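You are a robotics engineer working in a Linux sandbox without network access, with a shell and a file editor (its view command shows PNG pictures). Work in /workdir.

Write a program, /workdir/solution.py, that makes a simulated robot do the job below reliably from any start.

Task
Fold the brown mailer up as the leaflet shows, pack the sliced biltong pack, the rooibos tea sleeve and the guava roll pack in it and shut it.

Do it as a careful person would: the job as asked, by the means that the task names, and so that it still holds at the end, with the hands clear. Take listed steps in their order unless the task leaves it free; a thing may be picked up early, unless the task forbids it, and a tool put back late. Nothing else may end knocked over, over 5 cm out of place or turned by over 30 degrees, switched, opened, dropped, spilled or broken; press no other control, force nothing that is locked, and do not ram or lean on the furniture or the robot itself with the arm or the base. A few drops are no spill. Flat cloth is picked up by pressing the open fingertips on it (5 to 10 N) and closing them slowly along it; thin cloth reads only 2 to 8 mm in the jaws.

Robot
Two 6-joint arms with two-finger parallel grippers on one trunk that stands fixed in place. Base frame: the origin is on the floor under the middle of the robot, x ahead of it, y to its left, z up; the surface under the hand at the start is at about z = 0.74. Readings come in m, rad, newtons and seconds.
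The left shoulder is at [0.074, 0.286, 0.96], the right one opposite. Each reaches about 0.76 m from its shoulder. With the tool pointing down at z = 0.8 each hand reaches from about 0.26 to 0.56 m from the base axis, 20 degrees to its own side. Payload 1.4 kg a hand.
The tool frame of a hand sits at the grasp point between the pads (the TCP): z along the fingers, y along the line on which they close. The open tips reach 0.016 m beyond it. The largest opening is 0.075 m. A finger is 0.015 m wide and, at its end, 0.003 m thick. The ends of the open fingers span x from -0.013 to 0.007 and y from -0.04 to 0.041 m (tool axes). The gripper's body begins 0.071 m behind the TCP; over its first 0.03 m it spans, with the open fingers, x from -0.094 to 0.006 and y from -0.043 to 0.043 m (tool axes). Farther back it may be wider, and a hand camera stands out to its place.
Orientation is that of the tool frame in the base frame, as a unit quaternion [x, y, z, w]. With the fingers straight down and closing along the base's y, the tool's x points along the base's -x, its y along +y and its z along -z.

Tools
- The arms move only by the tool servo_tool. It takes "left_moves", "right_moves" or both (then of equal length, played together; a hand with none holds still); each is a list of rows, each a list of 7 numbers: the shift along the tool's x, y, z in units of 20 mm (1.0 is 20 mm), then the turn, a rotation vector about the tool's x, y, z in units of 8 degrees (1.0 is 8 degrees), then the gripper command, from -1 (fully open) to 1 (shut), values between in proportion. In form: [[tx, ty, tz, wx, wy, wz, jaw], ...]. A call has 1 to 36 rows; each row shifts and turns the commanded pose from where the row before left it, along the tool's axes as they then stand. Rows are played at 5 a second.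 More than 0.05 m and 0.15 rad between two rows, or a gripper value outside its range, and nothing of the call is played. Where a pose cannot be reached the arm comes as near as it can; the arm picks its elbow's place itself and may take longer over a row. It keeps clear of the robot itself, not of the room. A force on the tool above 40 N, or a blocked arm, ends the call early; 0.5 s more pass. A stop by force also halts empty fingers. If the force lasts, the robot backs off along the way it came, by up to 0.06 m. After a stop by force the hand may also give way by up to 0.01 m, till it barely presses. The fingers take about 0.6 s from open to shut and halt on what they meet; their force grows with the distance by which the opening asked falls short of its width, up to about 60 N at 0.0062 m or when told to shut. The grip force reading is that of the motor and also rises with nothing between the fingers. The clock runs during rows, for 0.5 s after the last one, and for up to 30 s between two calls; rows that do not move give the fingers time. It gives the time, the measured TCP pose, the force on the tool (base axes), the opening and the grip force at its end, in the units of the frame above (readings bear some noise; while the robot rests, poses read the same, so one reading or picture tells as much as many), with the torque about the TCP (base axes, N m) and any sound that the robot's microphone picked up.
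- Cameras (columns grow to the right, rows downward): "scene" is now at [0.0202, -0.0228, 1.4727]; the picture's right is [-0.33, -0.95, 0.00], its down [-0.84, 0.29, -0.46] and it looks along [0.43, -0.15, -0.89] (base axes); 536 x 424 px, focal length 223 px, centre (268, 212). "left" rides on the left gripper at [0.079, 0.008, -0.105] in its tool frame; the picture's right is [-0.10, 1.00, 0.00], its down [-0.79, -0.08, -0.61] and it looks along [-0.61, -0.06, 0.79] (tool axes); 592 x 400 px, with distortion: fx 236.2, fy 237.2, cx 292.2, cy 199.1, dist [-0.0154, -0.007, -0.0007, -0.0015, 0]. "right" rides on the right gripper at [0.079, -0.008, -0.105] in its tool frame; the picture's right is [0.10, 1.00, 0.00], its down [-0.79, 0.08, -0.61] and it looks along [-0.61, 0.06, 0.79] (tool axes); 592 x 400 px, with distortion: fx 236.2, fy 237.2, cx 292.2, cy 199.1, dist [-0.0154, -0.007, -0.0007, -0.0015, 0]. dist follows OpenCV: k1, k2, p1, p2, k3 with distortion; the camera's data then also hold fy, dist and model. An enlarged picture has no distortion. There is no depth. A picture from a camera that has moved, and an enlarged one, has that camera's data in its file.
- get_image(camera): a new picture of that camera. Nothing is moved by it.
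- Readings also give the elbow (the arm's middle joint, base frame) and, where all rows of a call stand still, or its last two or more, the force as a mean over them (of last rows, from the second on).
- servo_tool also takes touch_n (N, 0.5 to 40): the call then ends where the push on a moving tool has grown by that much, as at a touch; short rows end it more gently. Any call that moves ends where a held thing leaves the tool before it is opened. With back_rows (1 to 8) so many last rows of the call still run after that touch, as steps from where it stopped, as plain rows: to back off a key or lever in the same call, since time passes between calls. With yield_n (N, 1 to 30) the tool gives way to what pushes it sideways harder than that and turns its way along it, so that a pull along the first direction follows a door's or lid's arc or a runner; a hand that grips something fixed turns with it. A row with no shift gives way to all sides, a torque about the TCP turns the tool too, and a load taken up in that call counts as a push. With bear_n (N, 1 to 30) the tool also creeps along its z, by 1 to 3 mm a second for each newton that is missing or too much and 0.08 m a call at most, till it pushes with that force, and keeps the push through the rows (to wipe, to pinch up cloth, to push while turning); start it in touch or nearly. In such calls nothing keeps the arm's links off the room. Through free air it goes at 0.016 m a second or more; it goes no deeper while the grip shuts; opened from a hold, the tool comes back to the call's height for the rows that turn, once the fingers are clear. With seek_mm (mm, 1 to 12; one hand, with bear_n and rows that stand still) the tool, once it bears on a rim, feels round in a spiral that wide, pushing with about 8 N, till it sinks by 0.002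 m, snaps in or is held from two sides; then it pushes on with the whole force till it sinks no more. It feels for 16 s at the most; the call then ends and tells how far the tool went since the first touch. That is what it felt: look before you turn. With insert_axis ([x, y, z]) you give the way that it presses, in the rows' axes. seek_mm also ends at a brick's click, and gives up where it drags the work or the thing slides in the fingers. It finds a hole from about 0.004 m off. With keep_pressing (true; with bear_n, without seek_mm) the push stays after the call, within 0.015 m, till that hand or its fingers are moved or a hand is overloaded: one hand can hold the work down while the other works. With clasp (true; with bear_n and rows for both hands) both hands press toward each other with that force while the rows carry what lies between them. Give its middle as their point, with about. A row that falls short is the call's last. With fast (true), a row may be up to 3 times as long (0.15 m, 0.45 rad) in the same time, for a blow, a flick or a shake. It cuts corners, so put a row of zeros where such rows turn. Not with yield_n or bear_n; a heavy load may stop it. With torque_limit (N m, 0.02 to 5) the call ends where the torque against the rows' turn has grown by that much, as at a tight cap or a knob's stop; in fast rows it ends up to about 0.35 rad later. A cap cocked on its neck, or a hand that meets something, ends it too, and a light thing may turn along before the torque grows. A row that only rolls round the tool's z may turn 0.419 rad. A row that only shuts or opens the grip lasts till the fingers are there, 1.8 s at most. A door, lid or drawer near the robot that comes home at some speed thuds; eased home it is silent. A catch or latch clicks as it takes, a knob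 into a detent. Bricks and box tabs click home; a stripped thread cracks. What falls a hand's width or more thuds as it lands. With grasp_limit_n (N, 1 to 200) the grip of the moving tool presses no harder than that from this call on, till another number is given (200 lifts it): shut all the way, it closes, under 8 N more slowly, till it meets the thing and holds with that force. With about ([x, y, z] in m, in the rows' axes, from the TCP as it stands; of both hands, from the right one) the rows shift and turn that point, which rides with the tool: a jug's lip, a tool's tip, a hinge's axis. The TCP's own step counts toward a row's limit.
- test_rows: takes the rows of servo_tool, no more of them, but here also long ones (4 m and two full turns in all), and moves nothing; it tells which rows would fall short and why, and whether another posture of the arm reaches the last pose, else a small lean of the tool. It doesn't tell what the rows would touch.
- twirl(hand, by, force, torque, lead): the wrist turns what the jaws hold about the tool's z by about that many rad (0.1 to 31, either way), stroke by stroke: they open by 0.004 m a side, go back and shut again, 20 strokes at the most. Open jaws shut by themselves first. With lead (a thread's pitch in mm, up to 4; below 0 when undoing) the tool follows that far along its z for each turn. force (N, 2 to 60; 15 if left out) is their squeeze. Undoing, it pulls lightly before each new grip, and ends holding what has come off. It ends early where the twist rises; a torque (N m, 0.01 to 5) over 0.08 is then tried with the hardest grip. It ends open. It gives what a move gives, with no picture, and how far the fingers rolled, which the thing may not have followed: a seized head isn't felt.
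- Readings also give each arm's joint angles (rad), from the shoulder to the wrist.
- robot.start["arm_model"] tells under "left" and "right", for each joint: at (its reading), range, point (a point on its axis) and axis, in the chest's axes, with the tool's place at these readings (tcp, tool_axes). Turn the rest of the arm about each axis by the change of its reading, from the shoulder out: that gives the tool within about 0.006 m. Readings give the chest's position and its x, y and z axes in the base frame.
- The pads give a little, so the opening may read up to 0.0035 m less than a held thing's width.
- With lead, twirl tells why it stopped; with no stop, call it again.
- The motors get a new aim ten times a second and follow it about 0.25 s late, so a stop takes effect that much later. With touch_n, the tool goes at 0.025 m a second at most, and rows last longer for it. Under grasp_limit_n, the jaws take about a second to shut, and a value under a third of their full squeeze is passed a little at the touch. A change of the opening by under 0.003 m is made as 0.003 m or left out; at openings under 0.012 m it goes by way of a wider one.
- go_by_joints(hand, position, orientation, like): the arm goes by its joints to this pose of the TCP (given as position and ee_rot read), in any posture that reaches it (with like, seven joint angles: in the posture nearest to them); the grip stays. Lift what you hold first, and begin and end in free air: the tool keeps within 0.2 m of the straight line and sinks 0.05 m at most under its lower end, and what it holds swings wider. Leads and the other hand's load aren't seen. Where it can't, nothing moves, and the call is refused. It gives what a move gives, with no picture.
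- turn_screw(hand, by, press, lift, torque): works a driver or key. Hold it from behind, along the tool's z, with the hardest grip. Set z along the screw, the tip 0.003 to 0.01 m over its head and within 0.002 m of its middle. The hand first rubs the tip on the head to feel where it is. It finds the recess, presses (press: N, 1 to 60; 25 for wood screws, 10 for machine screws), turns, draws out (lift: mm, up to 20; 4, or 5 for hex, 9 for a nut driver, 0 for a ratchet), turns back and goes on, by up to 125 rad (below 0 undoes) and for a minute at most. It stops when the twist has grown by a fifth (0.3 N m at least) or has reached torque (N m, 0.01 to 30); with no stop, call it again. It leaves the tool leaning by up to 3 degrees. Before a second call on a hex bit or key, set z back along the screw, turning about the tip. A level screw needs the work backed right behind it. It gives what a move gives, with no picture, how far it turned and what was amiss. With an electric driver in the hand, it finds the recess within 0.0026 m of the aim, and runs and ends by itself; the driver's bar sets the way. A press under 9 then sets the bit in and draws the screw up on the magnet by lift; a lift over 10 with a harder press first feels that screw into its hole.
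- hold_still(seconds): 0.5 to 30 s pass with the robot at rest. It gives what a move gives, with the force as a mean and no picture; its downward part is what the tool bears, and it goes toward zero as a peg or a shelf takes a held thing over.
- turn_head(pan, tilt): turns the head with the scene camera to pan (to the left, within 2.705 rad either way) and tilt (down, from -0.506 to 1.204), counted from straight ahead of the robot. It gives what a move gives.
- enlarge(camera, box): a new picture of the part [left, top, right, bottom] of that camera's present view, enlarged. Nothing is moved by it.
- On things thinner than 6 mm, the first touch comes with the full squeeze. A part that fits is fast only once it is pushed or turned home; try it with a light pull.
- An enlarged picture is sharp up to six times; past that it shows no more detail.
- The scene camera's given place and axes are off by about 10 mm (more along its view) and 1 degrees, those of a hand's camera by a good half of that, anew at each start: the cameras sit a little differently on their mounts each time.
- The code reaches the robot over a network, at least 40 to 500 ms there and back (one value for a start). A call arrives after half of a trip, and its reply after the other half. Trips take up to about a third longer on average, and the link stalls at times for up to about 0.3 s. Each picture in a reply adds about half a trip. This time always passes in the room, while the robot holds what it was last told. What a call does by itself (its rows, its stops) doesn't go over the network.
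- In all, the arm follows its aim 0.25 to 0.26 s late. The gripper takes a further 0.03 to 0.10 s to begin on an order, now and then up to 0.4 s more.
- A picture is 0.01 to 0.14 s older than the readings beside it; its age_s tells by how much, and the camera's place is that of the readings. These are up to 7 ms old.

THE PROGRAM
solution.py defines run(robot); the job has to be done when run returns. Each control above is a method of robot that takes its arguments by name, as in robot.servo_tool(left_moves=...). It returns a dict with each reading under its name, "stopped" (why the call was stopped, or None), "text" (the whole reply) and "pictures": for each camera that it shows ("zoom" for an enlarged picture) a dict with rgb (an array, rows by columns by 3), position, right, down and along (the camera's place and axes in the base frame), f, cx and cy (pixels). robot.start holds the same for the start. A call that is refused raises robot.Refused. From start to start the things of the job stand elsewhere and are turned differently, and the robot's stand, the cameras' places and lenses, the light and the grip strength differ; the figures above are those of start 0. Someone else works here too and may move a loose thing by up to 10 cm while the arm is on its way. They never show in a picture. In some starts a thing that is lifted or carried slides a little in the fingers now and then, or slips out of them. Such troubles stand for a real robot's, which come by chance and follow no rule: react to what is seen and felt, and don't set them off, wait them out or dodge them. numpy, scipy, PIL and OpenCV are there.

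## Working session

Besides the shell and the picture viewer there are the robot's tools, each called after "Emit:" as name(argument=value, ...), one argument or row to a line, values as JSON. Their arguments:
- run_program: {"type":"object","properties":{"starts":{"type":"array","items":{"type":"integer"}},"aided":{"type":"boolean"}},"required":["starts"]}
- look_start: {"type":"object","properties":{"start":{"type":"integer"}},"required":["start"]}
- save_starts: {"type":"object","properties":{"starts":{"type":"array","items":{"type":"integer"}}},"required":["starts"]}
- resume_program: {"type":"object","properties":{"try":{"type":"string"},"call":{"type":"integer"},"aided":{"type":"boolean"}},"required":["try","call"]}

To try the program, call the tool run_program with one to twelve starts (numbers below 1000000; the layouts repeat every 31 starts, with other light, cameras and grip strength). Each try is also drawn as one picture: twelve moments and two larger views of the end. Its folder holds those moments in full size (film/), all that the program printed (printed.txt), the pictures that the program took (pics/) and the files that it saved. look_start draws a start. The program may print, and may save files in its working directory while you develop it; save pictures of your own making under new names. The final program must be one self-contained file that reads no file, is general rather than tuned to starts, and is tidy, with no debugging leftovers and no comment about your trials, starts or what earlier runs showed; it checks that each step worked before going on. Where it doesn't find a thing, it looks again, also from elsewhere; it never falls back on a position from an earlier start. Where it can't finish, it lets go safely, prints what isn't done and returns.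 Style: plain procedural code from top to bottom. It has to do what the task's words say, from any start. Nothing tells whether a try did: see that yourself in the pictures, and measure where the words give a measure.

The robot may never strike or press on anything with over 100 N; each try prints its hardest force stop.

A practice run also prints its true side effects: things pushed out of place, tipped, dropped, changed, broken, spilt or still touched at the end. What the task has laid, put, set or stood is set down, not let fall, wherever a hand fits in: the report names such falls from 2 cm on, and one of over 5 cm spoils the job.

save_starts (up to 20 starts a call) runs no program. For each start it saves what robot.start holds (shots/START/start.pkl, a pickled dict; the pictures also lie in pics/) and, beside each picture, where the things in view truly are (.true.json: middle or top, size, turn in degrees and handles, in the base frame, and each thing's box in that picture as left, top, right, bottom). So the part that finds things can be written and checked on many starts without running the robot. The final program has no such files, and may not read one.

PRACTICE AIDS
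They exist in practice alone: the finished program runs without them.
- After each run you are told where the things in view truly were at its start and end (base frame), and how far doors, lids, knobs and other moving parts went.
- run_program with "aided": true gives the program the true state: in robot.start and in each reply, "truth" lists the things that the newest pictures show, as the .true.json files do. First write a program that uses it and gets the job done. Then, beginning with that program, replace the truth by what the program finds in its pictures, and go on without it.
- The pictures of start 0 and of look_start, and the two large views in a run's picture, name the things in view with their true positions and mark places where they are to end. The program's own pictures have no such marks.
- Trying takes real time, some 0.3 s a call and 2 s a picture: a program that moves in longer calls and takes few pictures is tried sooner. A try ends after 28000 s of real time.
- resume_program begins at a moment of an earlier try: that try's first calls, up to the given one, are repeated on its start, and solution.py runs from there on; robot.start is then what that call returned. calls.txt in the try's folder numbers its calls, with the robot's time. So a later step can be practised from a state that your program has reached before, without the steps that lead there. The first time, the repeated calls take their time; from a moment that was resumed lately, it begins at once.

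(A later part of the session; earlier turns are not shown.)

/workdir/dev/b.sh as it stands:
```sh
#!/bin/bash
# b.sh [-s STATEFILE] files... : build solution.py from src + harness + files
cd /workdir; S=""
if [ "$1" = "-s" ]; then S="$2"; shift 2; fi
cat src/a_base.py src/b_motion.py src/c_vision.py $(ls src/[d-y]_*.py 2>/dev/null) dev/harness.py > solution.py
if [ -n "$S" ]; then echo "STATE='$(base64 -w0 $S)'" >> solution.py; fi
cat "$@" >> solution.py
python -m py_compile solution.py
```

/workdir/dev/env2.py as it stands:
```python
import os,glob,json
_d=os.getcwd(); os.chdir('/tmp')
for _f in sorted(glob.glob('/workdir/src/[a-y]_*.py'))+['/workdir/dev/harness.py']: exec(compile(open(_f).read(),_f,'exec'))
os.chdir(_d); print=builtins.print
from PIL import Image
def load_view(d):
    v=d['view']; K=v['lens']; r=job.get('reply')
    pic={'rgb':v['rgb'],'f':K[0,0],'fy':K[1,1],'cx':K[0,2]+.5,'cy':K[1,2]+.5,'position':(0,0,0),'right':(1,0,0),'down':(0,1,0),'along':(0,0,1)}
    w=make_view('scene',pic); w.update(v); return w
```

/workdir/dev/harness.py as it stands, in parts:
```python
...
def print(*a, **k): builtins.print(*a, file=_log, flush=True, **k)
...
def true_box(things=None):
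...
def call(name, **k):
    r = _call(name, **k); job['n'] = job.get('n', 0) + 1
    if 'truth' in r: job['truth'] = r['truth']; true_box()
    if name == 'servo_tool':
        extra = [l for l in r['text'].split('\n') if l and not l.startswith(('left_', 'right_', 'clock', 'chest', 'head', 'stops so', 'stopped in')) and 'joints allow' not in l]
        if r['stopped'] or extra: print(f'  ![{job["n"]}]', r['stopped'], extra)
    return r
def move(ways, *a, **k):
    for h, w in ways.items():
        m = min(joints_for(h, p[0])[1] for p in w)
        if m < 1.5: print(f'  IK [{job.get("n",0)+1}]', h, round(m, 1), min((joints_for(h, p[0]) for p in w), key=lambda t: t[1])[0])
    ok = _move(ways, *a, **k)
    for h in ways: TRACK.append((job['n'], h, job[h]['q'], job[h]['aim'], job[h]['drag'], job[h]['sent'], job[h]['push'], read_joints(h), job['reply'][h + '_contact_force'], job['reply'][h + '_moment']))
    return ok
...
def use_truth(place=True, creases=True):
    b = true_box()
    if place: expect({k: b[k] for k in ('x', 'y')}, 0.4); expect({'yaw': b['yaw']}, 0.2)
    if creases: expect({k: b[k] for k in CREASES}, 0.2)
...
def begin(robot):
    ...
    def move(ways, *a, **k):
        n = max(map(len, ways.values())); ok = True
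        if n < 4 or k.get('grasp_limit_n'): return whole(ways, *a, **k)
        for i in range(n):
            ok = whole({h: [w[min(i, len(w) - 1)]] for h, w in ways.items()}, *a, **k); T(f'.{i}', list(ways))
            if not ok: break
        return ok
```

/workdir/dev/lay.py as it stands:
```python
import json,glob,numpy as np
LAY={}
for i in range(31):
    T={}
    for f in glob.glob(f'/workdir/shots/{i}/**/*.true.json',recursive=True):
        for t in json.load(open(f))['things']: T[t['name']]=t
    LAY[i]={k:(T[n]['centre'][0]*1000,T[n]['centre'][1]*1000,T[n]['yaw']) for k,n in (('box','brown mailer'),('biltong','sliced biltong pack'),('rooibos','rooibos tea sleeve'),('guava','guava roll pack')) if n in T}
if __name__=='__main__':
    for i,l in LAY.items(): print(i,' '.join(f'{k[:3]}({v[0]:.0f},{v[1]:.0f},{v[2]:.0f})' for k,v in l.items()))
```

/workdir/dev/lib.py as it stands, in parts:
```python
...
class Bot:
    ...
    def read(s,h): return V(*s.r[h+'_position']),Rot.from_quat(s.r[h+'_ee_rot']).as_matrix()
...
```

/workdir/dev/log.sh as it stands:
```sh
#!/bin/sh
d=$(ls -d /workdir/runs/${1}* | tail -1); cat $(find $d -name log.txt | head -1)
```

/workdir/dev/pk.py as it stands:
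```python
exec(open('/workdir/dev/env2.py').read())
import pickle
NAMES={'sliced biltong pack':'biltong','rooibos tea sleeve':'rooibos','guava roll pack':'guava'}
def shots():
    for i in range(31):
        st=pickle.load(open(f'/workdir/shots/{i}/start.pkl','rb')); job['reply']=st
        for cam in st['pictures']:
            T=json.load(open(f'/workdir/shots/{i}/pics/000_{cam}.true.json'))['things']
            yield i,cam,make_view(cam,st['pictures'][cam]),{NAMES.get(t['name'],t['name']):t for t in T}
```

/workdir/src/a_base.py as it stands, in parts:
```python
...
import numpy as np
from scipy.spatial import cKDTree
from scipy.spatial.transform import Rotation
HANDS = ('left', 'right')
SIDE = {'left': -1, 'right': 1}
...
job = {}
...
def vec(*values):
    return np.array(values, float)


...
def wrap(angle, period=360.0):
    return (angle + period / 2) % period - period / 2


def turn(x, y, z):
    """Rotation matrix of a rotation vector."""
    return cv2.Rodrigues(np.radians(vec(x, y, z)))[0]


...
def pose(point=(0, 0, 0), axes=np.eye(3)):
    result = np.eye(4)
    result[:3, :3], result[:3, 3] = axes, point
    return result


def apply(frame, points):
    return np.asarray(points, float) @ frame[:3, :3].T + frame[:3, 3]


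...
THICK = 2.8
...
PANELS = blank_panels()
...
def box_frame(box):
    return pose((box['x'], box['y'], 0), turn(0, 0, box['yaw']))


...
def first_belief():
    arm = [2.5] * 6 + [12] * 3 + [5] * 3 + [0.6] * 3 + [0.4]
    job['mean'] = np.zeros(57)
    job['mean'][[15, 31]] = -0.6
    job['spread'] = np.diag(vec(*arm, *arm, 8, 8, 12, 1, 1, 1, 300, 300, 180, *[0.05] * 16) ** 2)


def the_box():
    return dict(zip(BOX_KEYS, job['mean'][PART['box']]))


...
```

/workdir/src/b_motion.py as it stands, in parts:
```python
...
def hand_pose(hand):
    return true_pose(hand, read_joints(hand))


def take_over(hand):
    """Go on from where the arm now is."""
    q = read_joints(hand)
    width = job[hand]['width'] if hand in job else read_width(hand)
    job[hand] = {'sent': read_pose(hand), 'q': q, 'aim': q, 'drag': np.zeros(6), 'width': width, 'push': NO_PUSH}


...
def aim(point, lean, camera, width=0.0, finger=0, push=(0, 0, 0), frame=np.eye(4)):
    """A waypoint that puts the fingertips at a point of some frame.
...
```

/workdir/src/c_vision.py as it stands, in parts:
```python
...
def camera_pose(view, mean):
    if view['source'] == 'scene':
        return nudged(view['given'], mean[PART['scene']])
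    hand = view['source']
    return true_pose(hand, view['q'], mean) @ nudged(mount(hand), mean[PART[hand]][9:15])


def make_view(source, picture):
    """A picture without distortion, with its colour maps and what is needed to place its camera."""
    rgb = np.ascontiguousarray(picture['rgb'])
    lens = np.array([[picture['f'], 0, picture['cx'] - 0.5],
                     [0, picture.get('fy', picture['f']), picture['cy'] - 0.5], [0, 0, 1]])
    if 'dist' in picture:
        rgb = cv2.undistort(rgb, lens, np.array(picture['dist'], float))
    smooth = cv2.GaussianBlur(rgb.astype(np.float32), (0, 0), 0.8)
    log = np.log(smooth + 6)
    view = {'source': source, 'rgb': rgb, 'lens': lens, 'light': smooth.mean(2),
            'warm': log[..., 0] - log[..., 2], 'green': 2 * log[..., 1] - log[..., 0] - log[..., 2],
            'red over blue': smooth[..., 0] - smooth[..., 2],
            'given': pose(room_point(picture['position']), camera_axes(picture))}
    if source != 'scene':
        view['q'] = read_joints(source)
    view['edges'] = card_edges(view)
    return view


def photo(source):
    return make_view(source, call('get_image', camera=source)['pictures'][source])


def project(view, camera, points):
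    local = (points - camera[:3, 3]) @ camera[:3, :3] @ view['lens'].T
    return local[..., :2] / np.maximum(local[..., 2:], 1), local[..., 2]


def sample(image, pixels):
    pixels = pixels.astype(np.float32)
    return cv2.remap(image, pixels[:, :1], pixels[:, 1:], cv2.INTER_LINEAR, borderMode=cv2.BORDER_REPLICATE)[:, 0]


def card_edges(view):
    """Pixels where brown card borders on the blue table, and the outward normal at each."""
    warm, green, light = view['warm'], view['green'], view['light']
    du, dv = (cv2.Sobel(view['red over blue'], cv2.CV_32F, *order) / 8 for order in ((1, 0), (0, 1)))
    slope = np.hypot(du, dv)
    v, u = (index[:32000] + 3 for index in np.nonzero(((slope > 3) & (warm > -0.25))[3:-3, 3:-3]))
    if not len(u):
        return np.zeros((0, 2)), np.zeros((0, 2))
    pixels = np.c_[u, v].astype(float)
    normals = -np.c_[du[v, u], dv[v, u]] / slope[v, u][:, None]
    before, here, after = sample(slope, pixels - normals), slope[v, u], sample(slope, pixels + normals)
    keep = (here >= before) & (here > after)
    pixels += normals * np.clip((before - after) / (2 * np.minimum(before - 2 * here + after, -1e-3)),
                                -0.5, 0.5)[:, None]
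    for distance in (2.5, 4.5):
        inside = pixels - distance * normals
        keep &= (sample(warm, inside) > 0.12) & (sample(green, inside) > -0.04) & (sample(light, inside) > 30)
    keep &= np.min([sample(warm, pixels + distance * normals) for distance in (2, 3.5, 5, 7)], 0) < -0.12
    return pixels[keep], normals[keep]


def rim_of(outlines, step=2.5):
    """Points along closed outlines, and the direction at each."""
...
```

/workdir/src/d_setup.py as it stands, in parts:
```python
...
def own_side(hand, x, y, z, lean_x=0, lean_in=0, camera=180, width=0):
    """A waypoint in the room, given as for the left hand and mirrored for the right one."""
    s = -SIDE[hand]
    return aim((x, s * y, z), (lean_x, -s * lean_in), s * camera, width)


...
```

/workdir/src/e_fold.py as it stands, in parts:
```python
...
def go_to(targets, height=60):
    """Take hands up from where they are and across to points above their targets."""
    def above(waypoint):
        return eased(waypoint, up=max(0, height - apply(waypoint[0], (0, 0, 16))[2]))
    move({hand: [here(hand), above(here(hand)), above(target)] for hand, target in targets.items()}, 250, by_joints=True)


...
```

View /workdir/pics/m.png

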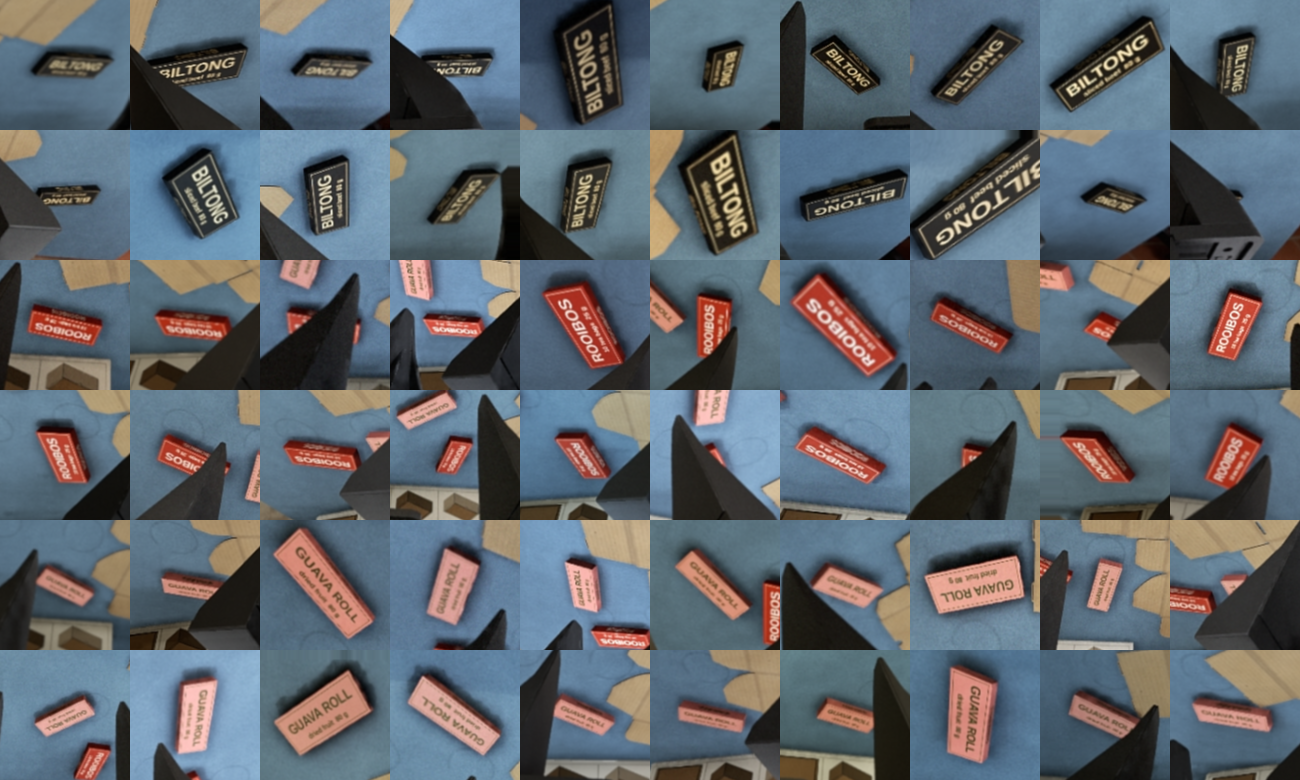

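```bash
cd /workdir; cat > /tmp/p.py <<'E'
exec(open('/workdir/dev/pk.py').read())
np.set_printoptions(precision=2)
S={}
for i,cam,v,T in shots():
    blue=(v['warm']<-0.15)&(v['light']>35)
    if blue.sum()<500: continue
    ref=np.median(v['rgb'][blue],0)
    S.setdefault('table',[]).append([np.log(ref[0]/ref[2]),np.log(ref[1]**2/ref[0]/ref[2]),ref.mean()/100,0])
    for n,t in T.items():
        if n in NAMES.values() or n=='brown mailer':
            L,W,H=np.array(t['size'])*1000
            if n=='brown mailer': L,W,H=120,80,3
            F=pose((*np.array(t['centre'][:2])*1000,H),turn(0,0,t['yaw']))
            P=apply(F,[(x*L,y*W,0) for x in np.linspace(-.3,.3,9) for y in np.linspace(-.2,.2,5)])
            px,d=project(v,v['given'],P)
            if (d<20).any() or (px<0).any() or (px>np.array(v['light'].shape[::-1])-1).any(): continue
            c=np.array([sample(v['rgb'][...,k].astype('f'),px) for k in range(3)]).T
            if (sample(v['warm'],px)<-0.15).mean()>0.05: continue
            if n!='biltong' and (sample(v['warm'],px)<0.1).mean()>0.1: continue
            m=c.mean(0)
            S.setdefault(n,[]).append([np.log(m[0]/m[2]),np.log(m[1]**2/m[0]/m[2]),m.mean()/ref.mean(),c.mean(1).std()/c.mean()])
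for n,s in S.items(): print(n,len(s)); print(np.percentile(s,(0,5,25,50,75,95,100),0).T)
E
python /tmp/p.py
```

```text
table 93
[[-0.62 -0.54 -0.47 -0.42 -0.36 -0.31 -0.22]
 [-0.02  0.03  0.07  0.09  0.11  0.15  0.2 ]
 [ 0.6   0.78  0.98  1.11  1.24  1.39  1.59]
 [ 0.    0.    0.    0.    0.    0.    0.  ]]
brown mailer 85
[[0.22 0.32 0.37 0.43 0.5  0.58 0.64]
 [0.07 0.1  0.12 0.14 0.15 0.2  0.22]
 [0.38 1.13 1.23 1.29 1.41 1.6  2.56]
 [0.01 0.01 0.02 0.02 0.03 0.31 1.16]]
biltong 45
[[-0.05  0.09  0.2   0.29  0.38  0.47  0.49]
 [-0.01  0.01  0.08  0.12  0.15  0.22  0.24]
 [ 0.19  0.27  0.62  0.85  0.94  1.91  2.38]
 [ 0.02  0.1   0.42  0.57  0.67  0.87  0.93]]
rooibos 49
[[ 0.15  0.45  0.59  0.74  0.87  1.14  1.22]
 [-0.65 -0.56 -0.49 -0.39 -0.32 -0.05  0.28]
 [ 0.18  0.37  0.86  1.07  1.2   1.38  2.38]
 [ 0.13  0.17  0.25  0.31  0.36  0.58  1.08]]
guava 41
[[ 0.27  0.3   0.46  0.52  0.63  0.75  0.94]
 [-0.41 -0.33 -0.27 -0.22 -0.16 -0.13 -0.11]
 [ 0.92  1.06  1.17  1.26  1.34  1.72  2.78]
 [ 0.07  0.09  0.15  0.18  0.22  0.39  0.59]]
```

```bash
cd /workdir; cat > dev/h7.py <<'E'
def run(robot):
    begin(robot)
    for h in HANDS: take_over(h)
    use_truth()
    def on(hand,box,down,width=0,lean=15,z=THICK):
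        return aim((SIDE[hand]*75,0,z),(-lean*SIDE[hand],0),270,width,0,(0,0,-down),box_frame(box))
    for down,width,lean,d in ((6,0,15,(-40,0,0)),(15,0,15,(40,0,0)),(8,40,0,(0,30,0)),(8,0,15,(0,0,20))):
        b=the_box(); e={**b,'x':b['x']+d[0],'y':b['y']+d[1],'yaw':b['yaw']+d[2]}
        go_to({h:on(h,b,0,width,lean) for h in HANDS},50)
        move({h:[on(h,b,0,width,lean,8),on(h,b,down,width,lean)] for h in HANDS},80); T('down',HANDS)
        move({h:[on(h,e,down,width,lean)] for h in HANDS},50); T(f'moved {down} {width} {d}',HANDS)
        move({h:[on(h,e,0,width,lean),on(h,e,0,width,lean,30)] for h in HANDS},80); T('up'); use_truth()
E
dev/b.sh -s runs/019_start29/state023.pkl dev/h7.py
```

```text
(no output)
```

Emit:
resume_program(
  try="019_start29",
  call=23,
  aided=true,
)

```text
start 29: the program ran to its end; ended at 48 s after 16 calls; force stops 0; side effects: none; picture: runs/063_start29/film.png
truly, at the start (base frame, m): brown mailer middle [0.405, -0.014, 0.741], turned -89.0 degrees; sliced biltong pack middle [0.619, 0.365, 0.748], turned -82.0 degrees; brown mailer inside top [0.409, -0.014, 0.743], turned -89.0 degrees; rooibos tea sleeve middle [0.627, -0.298, 0.749], turned 152.0 degrees; guava roll pack middle [0.371, -0.407, 0.748], turned -63.0 degrees; brown mailer left front ear middle [0.306, 0.111, 0.741], turned to -0.0 degrees (shut 90.0, open 0.0); brown mailer left outer wall middle [0.402, 0.126, 0.741], turned to 0.0 degrees (shut 90.0, open 0.0); brown mailer left wall top middle [0.401, 0.165, 0.741], turned to 0.0 degrees (shut 90.0, open 0.0); brown mailer right front ear middle [0.312, -0.144, 0.741], turned to -0.0 degrees (shut 90.0, open 0.0); brown mailer front wall middle [0.308, -0.017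, 0.741], turned to 0.0 degrees (shut 90.0, open 0.0); brown mailer left inner wall middle [0.4, 0.205, 0.741], turned to 0.0 degrees (shut 90.0, open 0.0); brown mailer right outer wall middle [0.409, -0.154, 0.741], turned to -0.0 degrees (shut 90.0, open 0.0); brown mailer right wall top middle [0.41, -0.194, 0.741], turned to 0.0 degrees (shut 90.0, open 0.0); brown mailer left back ear middle [0.499, 0.116, 0.741], turned to 0.0 degrees (shut 90.0, open 0.0); brown mailer right inner wall middle [0.411, -0.233, 0.741], turned to 0.0 degrees (shut 90.0, open 0.0); brown mailer back wall middle [0.504, -0.012, 0.741], turned to -0.0 degrees (shut 90.0, open 0.0)
truly, at the end (base frame, m): brown mailer middle [0.4, -0.003, 0.742], turned -88.0 degrees; sliced biltong pack middle [0.619, 0.365, 0.748], turned -82.0 degrees; brown mailer inside top [0.404, -0.003, 0.743], turned -88.0 degrees; rooibos tea sleeve middle [0.627, -0.298, 0.749], turned 152.0 degrees; guava roll pack middle [0.371, -0.407, 0.748], turned -63.0 degrees; brown mailer right outer wall middle [0.405, -0.143, 0.742], turned to 0.0 degrees (shut 90.0, open 0.0); brown mailer left outer wall middle [0.395, 0.137, 0.742], turned to 0.0 degrees (shut 90.0, open 0.0); brown mailer left front ear middle [0.299, 0.121, 0.742], turned to 0.0 degrees (shut 90.0, open 0.0); brown mailer right back ear middle [0.502, -0.127, 0.742], turned to 0.0 degrees (shut 90.0, open 0.0); brown mailer front wall middle [0.303, -0.006, 0.742], turned to 0.1 degrees (shut 90.0, open 0.0); brown mailer right wall top middle [0.407, -0.183, 0.742], turned to 0.0 degrees (shut 90.0, open 0.0); brown mailer back wall middle [0.498, 0.001, 0.742], turned to -0.0 degrees (shut 90.0, open 0.0); brown mailer left wall top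 middle [0.394, 0.177, 0.742], turned to 0.0 degrees (shut 90.0, open 0.0); brown mailer right front ear middle [0.308, -0.134, 0.742], turned to 0.0 degrees (shut 90.0, open 0.0); brown mailer left back ear middle [0.492, 0.128, 0.742], turned to 0.1 degrees (shut 90.0, open 0.0); brown mailer right inner wall middle [0.408, -0.222, 0.742], turned to 0.0 degrees (shut 90.0, open 0.0)
truly, parts that move: brown mailer left front ear turns from 90 (shut) to 0 (open) degrees: -0 at the start, -0 to -0 on the way, 0 at the end; brown mailer left outer wall turns from 90 (shut) to 0 (open) degrees: 0 at the start, 0 to 0.2 on the way, 0 at the end; brown mailer left wall top turns from 90 (shut) to 0 (open) degrees: 0 at the start, 0 to 0 on the way, 0 at the end; brown mailer right front ear turns from 90 (shut) to 0 (open) degrees: -0 at the start, -0 to -0 on the way, 0 at the end; brown mailer front wall turns from 90 (shut) to 0 (open) degrees: 0 at the start, 0 to 0.1 on the way, 0.1 at the end; brown mailer left inner wall turns from 90 (shut) to 0 (open) degrees: 0 at the start, 0 to 0 on the way, 0 at the end; brown mailer right outer wall turns from 90 (shut) to 0 (open) degrees: -0 at the start, -0 to -0 on the way, 0 at the end; brown mailer right wall top turns from 90 (shut) to 0 (open) degrees: 0 at the start, 0 to 0 on the way, 0 at the end
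```

```bash
cd /workdir; dev/log.sh 063 | cut -c1-260
```

```text
[25] down (405,-14,-88.6)  | l tip[-76.5  -3.4   1.7] e[-1.2 -3.3 -1. ] F[1. 1. 7.] w0.0 | r tip[79.2 -0.4  3.1] e[ 4.  -0.6  0.3] F[ 0.5 -1.2  6.7] w0.0
[26] moved 6 0 (-40, 0, 0) (393,-14,-88.1)  | l tip[-74.9 -12.3   3.2] e[ 1.1 14.   0.4] F[0.2 4.3 3.4] w0.0 | r tip[77.3 -6.6  3.7] e[ 3.3 20.7  0.8] F[0.7 4.2 3.8] w0.0
[27] up (391,-14,-88.0) 
[29] down (391,-14,-88.0)  | l tip[-77.2  -4.3   0.6] e[-1.8 -4.2 -2.1] F[-2.5 -2.8 15.1] w0.0 | r tip[80.   0.1  2.9] e[ 4.7 -0.1  0.1] F[ 0.8 -3.  15.2] w0.0
[30] moved 15 0 (40, 0, 0) (391,-14,-88.0)  | l tip[-78.   -2.2   0.9] e[ -3.8 -39.9  -1.9] F[ 0.4 -6.5 15.2] w0.0 | r tip[78.4  3.3  3.4] e[  1.8 -34.6   0.6] F[-0.5 -8.7 16.1] w0.0
[31] up (399,-15,-88.1) 
[33] down (399,-15,-88.1)  | l tip[-73.   -0.8   2. ] e[ 2.2 -0.8 -0.8] F[0.  1.2 8.1] w39.8 | r tip[76.5  0.7  3. ] e[1.5 0.5 0.2] F[ 1.1 -1.9  8.3] w39.8
[34] moved 8 40 (0, 30, 0) (399,-5,-88.1)  | l tip[-78.1   1.2   2.9] e[16.3  0.4  0.1] F[4.5 2.4 5.2] w39.8 | r tip[71.9  1.4  4.1] e[16.1  0.8  1.2] F[ 3.8 -0.2  8.5] w39.8
[35] up (399,-4,-88.3) 
[37] down (399,-4,-88.3)  | l tip[-78.   -5.    1.5] e[-2.7 -4.9 -1.2] F[0.7 0.6 5.9] w0.0 | r tip[80.6 -1.5  3.1] e[ 5.5 -1.7  0.4] F[ 1.3 -2.5  8.6] w0.0
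[38] moved 8 0 (0, 0, 20) (399,-4,-88.3)  | l tip[-76.4  -8.    2.7] e[-5.5 16.6 -0.1] F[-2.   4.   5.5] w0.0 | r tip[79.4  3.2  3.3] e[  8.5 -21.2   0.5] F[ 1.9 -6.5  8.6] w0.0
[39] up (400,-3,-88.1) 
```

```bash
cd /workdir; cat > dev/h7.py <<'E'
def run(robot):
    begin(robot)
    for h in HANDS: take_over(h)
    use_truth()
    move({'right':[own_side('right',330,330,190)]},250,by_joints=True)
    def on(box,down,width=0,lean=15,z=THICK,ff=0):
        return aim((0,45,z),lean,270,width,0,(ff,0,-down),box_frame(box))
    h='left'; s=1
    for down,width,lean in ((4,0,(0,0)),(4,0,(0,0)),(4,40,(0,0)),(4,40,(0,0)),(8,40,(0,0)),(8,40,(0,0)),(4,0,(0,25)),(4,0,(0,25)),(4,0,(25,0)),(4,0,(25,0)),(2,40,(0,0)),(2,40,(0,0))):
        b=the_box(); e={**b,'y':b['y']+s*90}
        go_to({h:on(b,0,width,lean)},40)
        move({h:[on(b,0,width,lean,8),on(b,down,width,lean)]},80); b0=true_box(); p0=hand_pose(h)[:3,3]
        move({h:[on(b,down,width,lean,ff=-s*down*0.5),on(e,down,width,lean,ff=-s*down*0.5)]},50); b1=true_box(); p1=hand_pose(h)[:3,3]
        print(down,width,lean,s,'hand',p1-p0,'box',vec(*[b1[k]-b0[k] for k in ('x','y','yaw')]),'F',vec(*job['reply'][h+'_contact_force']))
        move({h:[on(e,0,width,lean),on(e,0,width,lean,30)]},80); use_truth(); s=-s
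E
dev/b.sh -s runs/019_start29/state023.pkl dev/h7.py
```

```text
(no output)
```

Emit:
resume_program(
  try="019_start29",
  call=23,
  aided=true,
)

```text
start 29: the program ran to its end; ended at 113 s after 49 calls; force stops 1, the hardest at 40 N; side effects: none; picture: runs/064_start29/film.png
truly, at the start (base frame, m): brown mailer middle [0.405, -0.014, 0.741], turned -89.0 degrees; sliced biltong pack middle [0.619, 0.365, 0.748], turned -82.0 degrees; brown mailer inside top [0.409, -0.014, 0.743], turned -89.0 degrees; rooibos tea sleeve middle [0.627, -0.298, 0.749], turned 152.0 degrees; guava roll pack middle [0.371, -0.407, 0.748], turned -63.0 degrees; brown mailer left front ear middle [0.306, 0.111, 0.741], turned to -0.0 degrees (shut 90.0, open 0.0); brown mailer left outer wall middle [0.402, 0.126, 0.741], turned to 0.0 degrees (shut 90.0, open 0.0); brown mailer left wall top middle [0.401, 0.165, 0.741], turned to 0.0 degrees (shut 90.0, open 0.0); brown mailer right front ear middle [0.312, -0.144, 0.741], turned to -0.0 degrees (shut 90.0, open 0.0); brown mailer front wall middle [0.308, -0.017, 0.741], turned to 0.0 degrees (shut 90.0, open 0.0); brown mailer left inner wall middle [0.4, 0.205, 0.741], turned to 0.0 degrees (shut 90.0, open 0.0); brown mailer right outer wall middle [0.409, -0.154, 0.741], turned to -0.0 degrees (shut 90.0, open 0.0); brown mailer right wall top middle [0.41, -0.194, 0.741], turned to 0.0 degrees (shut 90.0, open 0.0); brown mailer left back ear middle [0.499, 0.116, 0.741], turned to 0.0 degrees (shut 90.0, open 0.0); brown mailer right inner wall middle [0.411, -0.233, 0.741], turned to 0.0 degrees (shut 90.0, open 0.0); brown mailer back wall middle [0.504, -0.012, 0.741], turned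 to -0.0 degrees (shut 90.0, open 0.0)
truly, at the end (base frame, m): brown mailer middle [0.381, -0.005, 0.741], turned -93.0 degrees; sliced biltong pack middle [0.619, 0.365, 0.748], turned -82.0 degrees; brown mailer inside top [0.385, -0.005, 0.743], turned -93.0 degrees; rooibos tea sleeve middle [0.627, -0.298, 0.749], turned 152.0 degrees; guava roll pack middle [0.371, -0.407, 0.748], turned -63.0 degrees; brown mailer back wall middle [0.479, -0.01, 0.742], turned to 0.0 degrees (shut 90.0, open 0.0); brown mailer front wall middle [0.284, 0.0, 0.742], turned to 0.1 degrees (shut 90.0, open 0.0); brown mailer right outer wall middle [0.374, -0.145, 0.741], turned to -0.0 degrees (shut 90.0, open 0.0); brown mailer right back ear middle [0.471, -0.137, 0.742], turned to 0.0 degrees (shut 90.0, open 0.0); brown mailer left outer wall middle [0.388, 0.135, 0.741], turned to -0.0 degrees (shut 90.0, open 0.0); brown mailer right front ear middle [0.278, -0.127, 0.742], turned to 0.0 degrees (shut 90.0, open 0.0); brown mailer left back ear middle [0.484, 0.118, 0.742], turned to 0.0 degrees (shut 90.0, open 0.0); brown mailer right wall top middle [0.372, -0.184, 0.742], turned to 0.0 degrees (shut 90.0, open 0.0); brown mailer lid middle [0.576, -0.015, 0.742], turned to -0.0 degrees (shut 90.0, open 0.0); brown mailer left front ear middle [0.291, 0.127, 0.742], turned to 0.0 degrees (shut 90.0, open 0.0); brown mailer left wall top middle [0.39, 0.175, 0.741], turned to 0.0 degrees (shut 90.0, open 0.0)
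truly, parts that move: brown mailer left front ear turns from 90 (shut) to 0 (open) degrees: -0 at the start, -0 to -0 on the way, 0 at the end; brown mailer left outer wall turns from 90 (shut) to 0 (open) degrees: 0 at the start, 0 to 0.1 on the way, -0 at the end; brown mailer left wall top turns from 90 (shut) to 0 (open) degrees: 0 at the start, 0 to 0 on the way, 0 at the end; brown mailer right front ear turns from 90 (shut) to 0 (open) degrees: -0 at the start, -0 to -0 on the way, 0 at the end; brown mailer front wall turns from 90 (shut) to 0 (open) degrees: 0 at the start, 0 to 0.1 on the way, 0.1 at the end; brown mailer left inner wall turns from 90 (shut) to 0 (open) degrees: 0 at the start, 0 to 0 on the way, 0 at the end; brown mailer right outer wall turns from 90 (shut) to 0 (open) degrees: -0 at the start, -0 to 0.1 on the way, -0 at the end; brown mailer right wall top turns from 90 (shut) to 0 (open) degrees: 0 at the start, 0 to 0 on the way, 0 at the end
```

```bash
cd /workdir; dev/log.sh 064 | cut -c1-260
```

```text
  IK [25] left -5.7 [-37.1  75.1  26.3  78.    2.9  39.6]
  IK [26] left -5.7 [-37.1  78.7  26.3  74.4   2.9  39.6]
  IK [27] left -5.5 [-37.1  79.2  26.5  73.8   2.9  39.6]
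4 0 (0, 0) 1 hand [22.7 74.   0.5] box [13.  37.  -1.4] F [ 3.3 -3.8  3.4]
  IK [29] left 0.9 [-33.1  71.8  32.9  74.8   2.9  34.2]
  IK [31] left -22.0 [-40.8  79.7  26.3  73.5   2.9  41.8]
4 0 (0, 0) -1 hand [-23.5 -39.3  -0.9] box [-18. -26.   0.] F [ 4.9  2.9 12.2]
  IK [32] left -23.3 [-40.8  76.8  26.3  76.3   2.9  41.8]
  IK [33] left -4.6 [-40.8  75.2  27.4  83.6   2.9  41.8]
4 40 (0, 0) 1 hand [-0.4 88.8 -0.8] box [-2.  41.  -0.7] F [ 2.3 -3.6  2.1]
  IK [39] left -9.1 [-41.3  79.5  26.3  73.7   2.9  41.6]
4 40 (0, 0) -1 hand [ -8.7 -67.3   0.7] box [ -9.  -22.   -0.1] F [4.8 1.3 9.4]
  IK [40] left -10.4 [-41.3  76.5  26.3  76.6   2.9  41.6]
  IK [41] left -4.3 [-41.3  75.   27.7  83.4   2.9  41.6]
8 40 (0, 0) 1 hand [ 2.8 90.9 -0.9] box [ 2.  58.   0.3] F [ 3.3 -3.6  5.1]
8 40 (0, 0) -1 hand [  4.5 -94.9   1.1] box [ -1.  -51.   -1.4] F [-2.6  6.6  7.9]
  ![50] stopped in row 4 (left hand): the force on the tool passed its limit at 40 N (the readings are from after the stop); the commanded pose is now the measured one []
4 0 (0, 25) 1 hand [ 8.4 80.4 -2.9] box [ 8.  47.  -1.1] F [ 2.  -4.3  3.7]
4 0 (0, 25) -1 hand [  5.5 -84.5   1. ] box [  6.  -57.    0.9] F [-1.4  5.3  5. ]
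4 0 (25, 0) 1 hand [ 1.4 82.8 -0.7] box [ 0.  56.  -0.1] F [ 1.4 -1.9  5.8]
4 0 (25, 0) -1 hand [  5.7 -88.8   1.5] box [  2.  -76.    0.5] F [-3.8  4.9  4.3]
  IK [65] left -4.5 [-37.3  74.5  27.5  77.5   2.9  36.1]
  IK [66] left 0.9 [-37.3  75.4  32.9  71.1   2.9  36.1]
  IK [67] left 1.5 [-37.3  75.8  33.5  70.2   2.9  36.1]
2 40 (0, 0) 1 hand [ 2.5 85.8 -0.4] box [-2.  32.  -0.5] F [ 3.6 -4.2  3.3]
  IK [71] left -15.1 [-42.3  79.5  26.3  73.6   2.9  40.6]
2 40 (0, 0) -1 hand [-14.3 -51.3   0.1] box [-13.  -30.    0.3] F [ 1.   5.3 12.5]
  IK [72] left -16.4 [-42.3  76.7  26.3  76.5   2.9  40.6]
```

```bash
cd /workdir; python - <<'E'
p='src/c_vision.py'; s=open(p).read()
s=s.replace('''def photo(source):
    return make_view(source, call('get_image', camera=source)['pictures'][source])
''','''def photo(source):
    return make_view(source, call('get_image', camera=source)['pictures'][source])


def close_up(points):
    """An enlarged picture of the part of the scene that holds these points."""
    scene = job['scene']
    size = vec(*scene['light'].shape[::-1])
    pixels = project(scene, scene['given'], np.array(points, float))[0]
    half = size / 2 * np.clip((np.ptp(pixels, axis=0) / size).max(), 0.2, 0.99)
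    middle = np.clip((pixels.min(0) + pixels.max(0)) / 2, half, size - half)
    box = np.r_[middle - half, middle + half].round().astype(int).tolist()
    return make_view('scene', call('enlarge', camera='scene', box=box)['pictures']['zoom'])
''')
s=s.replace('''def sample(image, pixels):
    pixels = pixels.astype(np.float32)
    return cv2.remap(image, pixels[:, :1], pixels[:, 1:], cv2.INTER_LINEAR, borderMode=cv2.BORDER_REPLICATE)[:, 0]
''','''def sample(image, pixels):
    values = map_coordinates(image, pixels.reshape(-1, 2).T[::-1], order=1, mode='nearest')
    return values.reshape(pixels.shape[:-1])


def seen(view, colour, points):
    """How much the view shows of a colour at points of the room; not a number where it doesn't look."""
    pixels, depths = project(view, camera_pose(view, job['mean']), points)
    inside = (depths > 20) & (pixels > 4).all(-1) & (pixels < vec(*view['light'].shape[::-1]) - 5).all(-1)
    return np.where(inside, sample(view[colour], pixels), np.nan)


def ramp(values, zero, one):
    return np.clip((values - zero) / (one - zero), 0, 1)


def add_colours(view):
    """Maps from 0 to 1 of the colours that tell the things apart, judged against the blue table."""
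    warm, green, light = view['warm'], view['green'], view['light']
    table = (warm < -0.15) & (light > 35)
    blue, bright = (np.median(warm[table]), np.median(light[table])) if table.sum() > 500 else (-0.4, 110)
    view['blue'] = ramp(warm / blue, 0.3, 0.6) * ramp(light / bright, 0.2, 0.35)
    view['card'] = ramp(warm, 0.05, 0.15) * ramp(green, -0.04, 0.04) * ramp(light / bright, 0.4, 0.6)
    view['reddish'] = ramp(warm, 0.05, 0.2) * ramp(green, 0.02, -0.08)
    view['red'] = ramp(warm - green, 1.15, 1.45)
    view['dark'] = ramp(light / bright, 0.7, 0.4) * (1 - view['blue'])
''')
s=s.replace("    view['edges'] = card_edges(view)\n","    add_colours(view)\n    view['edges'] = card_edges(view)\n")
s=s.replace("v, u = (index[:32000] + 3 for index","v, u = (index + 3 for index")
open(p,'w').write(s)
p='src/a_base.py'; s=open(p).read()
s=s.replace("from scipy.spatial import cKDTree","from scipy.ndimage import map_coordinates\nfrom scipy.spatial import cKDTree")
open(p,'w').write(s)
E
cat > src/cc_find.py <<'E'


# ---------------------------------------------------------------- finding things

PACKS = {'sliced biltong pack': (140, 56, 17), 'rooibos tea sleeve': (125, 54, 18), 'guava roll pack': (115, 44, 17)}
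GROUND_COLOUR = dict(zip(PACKS, ('dark', 'reddish', 'reddish')))
CELL = 6
GRID = np.stack(np.meshgrid(np.arange(60, 960, CELL), np.arange(-810, 810, CELL), [0], indexing='ij'), -1)[:, :, 0]


def from_above(view, colour, height=0):
    return np.nan_to_num(seen(view, colour, GRID + vec(0, 0, height))).astype(np.float32)


def spot_frame(spot):
    return pose((spot[0], spot[1], 0), turn(0, 0, spot[2]))


def find_blank(view):
    """Search a view for the flat blank; gives its place, or None."""
    fit = from_above(view, 'card') - from_above(view, 'blue')
    best = (0,)
    for yaw in range(0, 360, 5):
        shape = np.zeros((121, 121), np.uint8)
        for panel in PANELS.values():
            corners = apply(spot_frame((0, 0, yaw)), [(x, y, 0) for x, y in panel[3]])[:, 1::-1] / CELL + 60
            cv2.fillPoly(shape, [np.round(corners * 16).astype(np.int32)], 1, shift=4)
        ring = cv2.dilate(shape, np.ones((9, 9))) - shape
        scores = cv2.filter2D(fit, -1, (shape / shape.sum() - ring / ring.sum()) / 2, borderType=cv2.BORDER_CONSTANT)
        best = max(best, (scores.max(), *GRID.reshape(-1, 3)[scores.argmax(), :2], yaw))
    return dict(zip(('x', 'y', 'yaw'), best[1:])) if best[0] > 0.4 else None


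def outline_scores(view, name, spots, reach):
    """For each spot (x, y, yaw), how well the pack's outline there parts its own colour from what lies round it."""
    length, width, height = PACKS[name]
    steps = np.linspace(-0.42, 0.42, 6)
    rim = np.r_[steps * length + 0.5j * width, steps[::2] * 1j * width + length / 2]
    normals = np.r_[[1j] * 6, [1] * 3]
    heading = np.exp(1j * np.radians(spots[:, 2:]))
    rim = spots[:, :1] + 1j * spots[:, 1:2] + np.r_[rim, -rim] * heading
    normals = np.r_[normals, -normals] * heading
    eye = camera_pose(view, job['mean'])[:2, 3] @ (1, 1j)
    heights = height * (((eye - rim) / normals).real < 0)
    scores = 0
    for offset in (0.4 * reach, reach):
        inner, outer = (seen(view, GROUND_COLOUR[name], np.stack([p.real, p.imag, heights], -1))
                        for p in (rim - offset * normals, rim + offset * normals))
        scores = scores + np.nan_to_num(inner - outer).mean(1) / 2
    return scores


def looks_like(name, share):
    """Whether these shares of colours on a pack's top are those of the named one."""
    biltong = (share['dark'] > 0.15) & (share['card'] > 0.08) & (share['card'] < 0.8) & (share['reddish'] < 0.25)
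    rooibos = (share['reddish'] > 0.5) & (share['red'] > 0.15)
    guava = (share['reddish'] > 0.6) & (share['red'] < 0.15)
    return (share['blue'] < 0.2) & dict(zip(PACKS, (biltong, rooibos, guava)))[name]


def find_pack(view, name):
    """Search a view for a pack lying on the table; gives how well it fits and its spot (x, y, yaw)."""
    length, width, height = PACKS[name]
    colours = ('blue', 'card', 'reddish', 'red', 'dark')
    likely = looks_like(name, {colour: cv2.blur(from_above(view, colour, height), (7, 7)) for colour in colours})
    spots = np.array([(x, y, yaw) for x, y, _ in GRID[likely] for yaw in range(0, 180, 12)], float)
    if not len(spots):
        return 0, None
    spot = spots[outline_scores(view, name, spots, 10).argmax()]
    around = np.stack(np.meshgrid(*[np.arange(-3, 4)] * 3), -1).reshape(-1, 3)
    for step, reach in ((2.5, 8), (1.2, 5), (0.5, 4)):
        scores = outline_scores(view, name, spot + step * around, reach)
        spot = spot + step * around[scores > scores.max() - 0.01].mean(0)
    top = apply(spot_frame(spot), [(x * length, y * width, height) for x in np.linspace(-0.4, 0.4, 17)
                                   for y in np.linspace(-0.4, 0.4, 9)])
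    if not looks_like(name, {colour: np.nan_to_num(seen(view, colour, top)).mean() for colour in colours}):
        return 0, None
    return outline_scores(view, name, spot[None], 7)[0], spot
E
sed -i 's#src/c_vision.py \$(ls#src/c_vision.py src/cc_find.py $(ls#' dev/b.sh; sed -i "s#glob.glob('/workdir/src/\[a-y\]_\*.py')#glob.glob('/workdir/src/[a-y]*_*.py')#" dev/env2.py
cat > /tmp/p.py <<'E'
exec(open('/workdir/dev/pk.py').read())
exec(open('/workdir/dev/lay.py').read().split("if __name__")[0])
import time
first_belief(); job['mean'][[15,31]]=0
R=[];t0=time.time()
for i,cam,v,T in shots():
    o=f'{i} {cam[0]}'
    if cam=='scene':
        b=find_blank(v); t=LAY[i]['box']; o+=' box '+(str(vec(b['x']-t[0],b['y']-t[1],wrap(b['yaw']-t[2])).round()) if b else 'none')
    for n,k in NAMES.items():
        sc,sp=find_pack(v,n); t=LAY[i][k]
        if sp is not None:
            e=vec(sp[0]-t[0],sp[1]-t[1],wrap(sp[2]-t[2],180)); R.append((k,cam,sc,np.hypot(*e[:2]),abs(e[2])))
            o+=f' | {k[:3]} {sc:.2f} {e.round()}'
    if cam=='scene': print(o)
print(time.time()-t0)
for k in NAMES.values():
  for cams in (('scene',),('left','right')):
    r=np.array([x[2:] for x in R if x[0]==k and x[1] in cams]); bad=(r[:,1]>60)|(r[:,2]>15); print(k,cams,len(r),'good scores',np.percentile(r[~bad,0],(0,10,50,100))*100,'bad',np.sort(r[bad,0])*100)
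E
python /tmp/p.py
```

```text
0 s box [  4. -20.   2.] | bil 0.63 [ 2. -7.  1.] | roo 0.81 [ -4. -25.  -1.] | gua 0.77 [  4. -24.  -1.]
1 s box [13.  3.  0.] | bil 0.32 [ 238. -306.  -29.] | roo 0.53 [18.  6. -3.] | gua 0.82 [12.  1. -1.]
2 s box [-19.   4.   2.] | roo 0.54 [-364.   59.    6.] | gua 0.66 [-17.   6.   3.]
3 s box [-5.  1. -1.] | bil 0.54 [-3. -4. -3.] | roo 0.88 [-15.   0.  -0.] | gua 0.95 [-13.   2.  -0.]
4 s box [20. 12. -2.] | bil 0.53 [12. 30.  1.] | roo 0.69 [11.  8. -0.] | gua 0.73 [11. 10. -1.]
5 s box [ -7. -16.   0.] | bil 0.32 [ -41. -154.   36.] | roo 0.77 [-12. -15.   1.] | gua 0.69 [-15. -14.   0.]
6 s box [ 14. -12.  -1.] | bil 0.37 [ 471. -641.  -77.] | roo 0.85 [11. -9.  0.] | gua 0.95 [10. -8.  0.]
7 s box [23.  4.  0.] | bil 0.77 [18. 18.  2.] | roo 0.70 [25.  2.  0.] | gua 0.85 [19.  3.  0.]
8 s box [-11.  -6.   0.] | bil 0.35 [-204. -260.   72.] | roo 0.57 [-7. 13.  2.] | gua 0.90 [-13.  -0.   1.]
9 s box [17.  3. -3.] | bil 0.31 [ 225. -313.  -50.] | gua 0.82 [10. -1.  2.]
10 s box [  7. -12.   1.] | bil 0.51 [ 1. -6.  1.] | roo 0.67 [-338.  -44.   52.] | gua 0.95 [  2. -11.   1.]
11 s box [ 19. -21.   2.] | bil 0.74 [ 5. -5. -0.] | roo 0.43 [ 245. 1107.  -69.] | gua 0.70 [ 11. -22.   5.]
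12 s box [  1. -15.  -1.] | bil 0.33 [  61. -168.  -31.] | roo 0.65 [  3. -15.   7.] | gua 0.57 [  3. -26.  -1.]
13 s box [4. 2. 0.] | roo 0.45 [ 1.  7. -2.] | gua 0.77 [3. 7. 1.]
14 s box [-2.  0. -1.] | bil 0.36 [ 196. -517.   47.] | roo 0.95 [4. 7. 1.] | gua 0.75 [ 1.  4. -2.]
15 s box [-7.  4. -1.] | bil 0.33 [ 174. -658.  -13.] | roo 0.92 [-11.   9.  -1.] | gua 0.85 [-16.   3.  -0.]
16 s box [ 0. -9. -1.] | roo 0.94 [-1. -8.  0.] | gua 0.74 [-0. -7. -1.]
17 s box [14. -4.  1.] | bil 0.60 [9. 2. 3.] | roo 0.69 [21. -2. -2.] | gua 0.85 [19. -3. -1.]
18 s box [12. 16.  1.] | roo 0.46 [-377.  -79.   70.] | gua 0.77 [18. 23.  3.]
19 s box [-10.  -7.  -4.] | bil 0.28 [ -6. -26.  -3.] | roo 0.87 [-19.  -4.  -2.] | gua 0.89 [-16.   1.  -3.]
20 s box [-2.  5.  0.] | bil 0.37 [  -2. -154.   85.] | roo 0.48 [-152.  946.  -83.] | gua 0.85 [-2. -1.  1.]
21 s box [ -6. -17.   1.] | bil 0.40 [ 353. -876.  -55.] | roo 0.95 [ -6. -22.  -1.]
22 s box [-3. -8. -1.] | bil 0.50 [-2. -1. -4.] | roo 0.81 [-231.   89.  -74.]
23 s box [-14.  -8.   0.] | bil 0.33 [-231. -996.    9.] | roo 0.46 [  41. 1242.   16.] | gua 0.72 [-17. -16.   2.]
24 s box [ 2. -5. -1.] | bil 0.44 [ 678. -931.   59.] | roo 0.52 [  3. -16.  -0.] | gua 0.59 [-15. -29.  -1.]
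25 s box [ 11. -14.  -2.] | bil 0.65 [10. -8. -1.] | roo 0.68 [ 15. -13.   0.] | gua 0.74 [ 10. -14.   0.]
26 s box [-4.  0. -1.] | bil 0.68 [-13.   7.   0.] | roo 0.48 [ 3. -2.  0.] | gua 0.86 [  2. -11.   2.]
27 s box [-16.  -4.  -1.] | roo 0.45 [-227.   44.  -49.] | gua 0.91 [-18.   1.   0.]
28 s box [ 2. 23. -1.] | bil 0.65 [-3. 20. -0.] | roo 0.37 [-402.  980.   35.] | gua 0.57 [-1. 19. -1.]
29 s box [-3. -4. -1.] | bil 0.36 [-12.  -9.  15.] | roo 0.60 [-425.  654.  -63.] | gua 0.67 [ 6. -4.  1.]
30 s box [ 0. -1. -3.] | bil 0.33 [ -29. -216.  -80.] | roo 0.88 [-2. -8. -1.] | gua 0.76 [-3. -6. -1.]
78.18763995170593
biltong ('scene',) 26 good scores [28.1 50.3 61.6 77. ] bad [30.7 31.9 32.4 32.6 32.7 32.8 33.5 34.5 36.2 36.5 36.9 37.2 39.7 44.5]
biltong ('left', 'right') 57 good scores [32.7 43.8 63.3 87.4] bad [29.2 30.3 30.6 31.1 31.7 32.3 32.7 32.7 33.1 33.3 33.3 33.3 33.8 34.7 35.2 35.6 36.3 37.3 37.6 38.1 38.2 38.4 38.5 38.5 38.5 38.6 38.7 39.3 39.8 40.8 41.2 41.2 41.3 41.4 45.8 63.2]
rooibos ('scene',) 30 good scores [45.  51.5 73.5 94.9] bad [36.5 42.6 45.4 45.9 46.1 48.2 54.3 59.8 67.5 80.7]
rooibos ('left', 'right') 60 good scores [47.2 49.9 80.9 99.8] bad [30.4 30.6 35.9 37.8 38.9 38.9 43.4 43.9 44.1 44.4 44.4 45.4 48.5 49.6 49.7 49.8 49.9 50.7 52.  52.1 54.1 54.2 56.6 58.8 61.1]
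guava ('scene',) 29 good scores [56.6 64.8 77.2 95.5] bad []
guava ('left', 'right') 48 good scores [ 43.1  60.2  91.7 100. ] bad [28.3 28.8 30.8 33.3 35.  36.  36.3 36.9 37.2 37.4 39.2 39.4 43.2 43.2 43.4 43.6 44.3 44.6 45.6 47.7 48.4 53.6]
```

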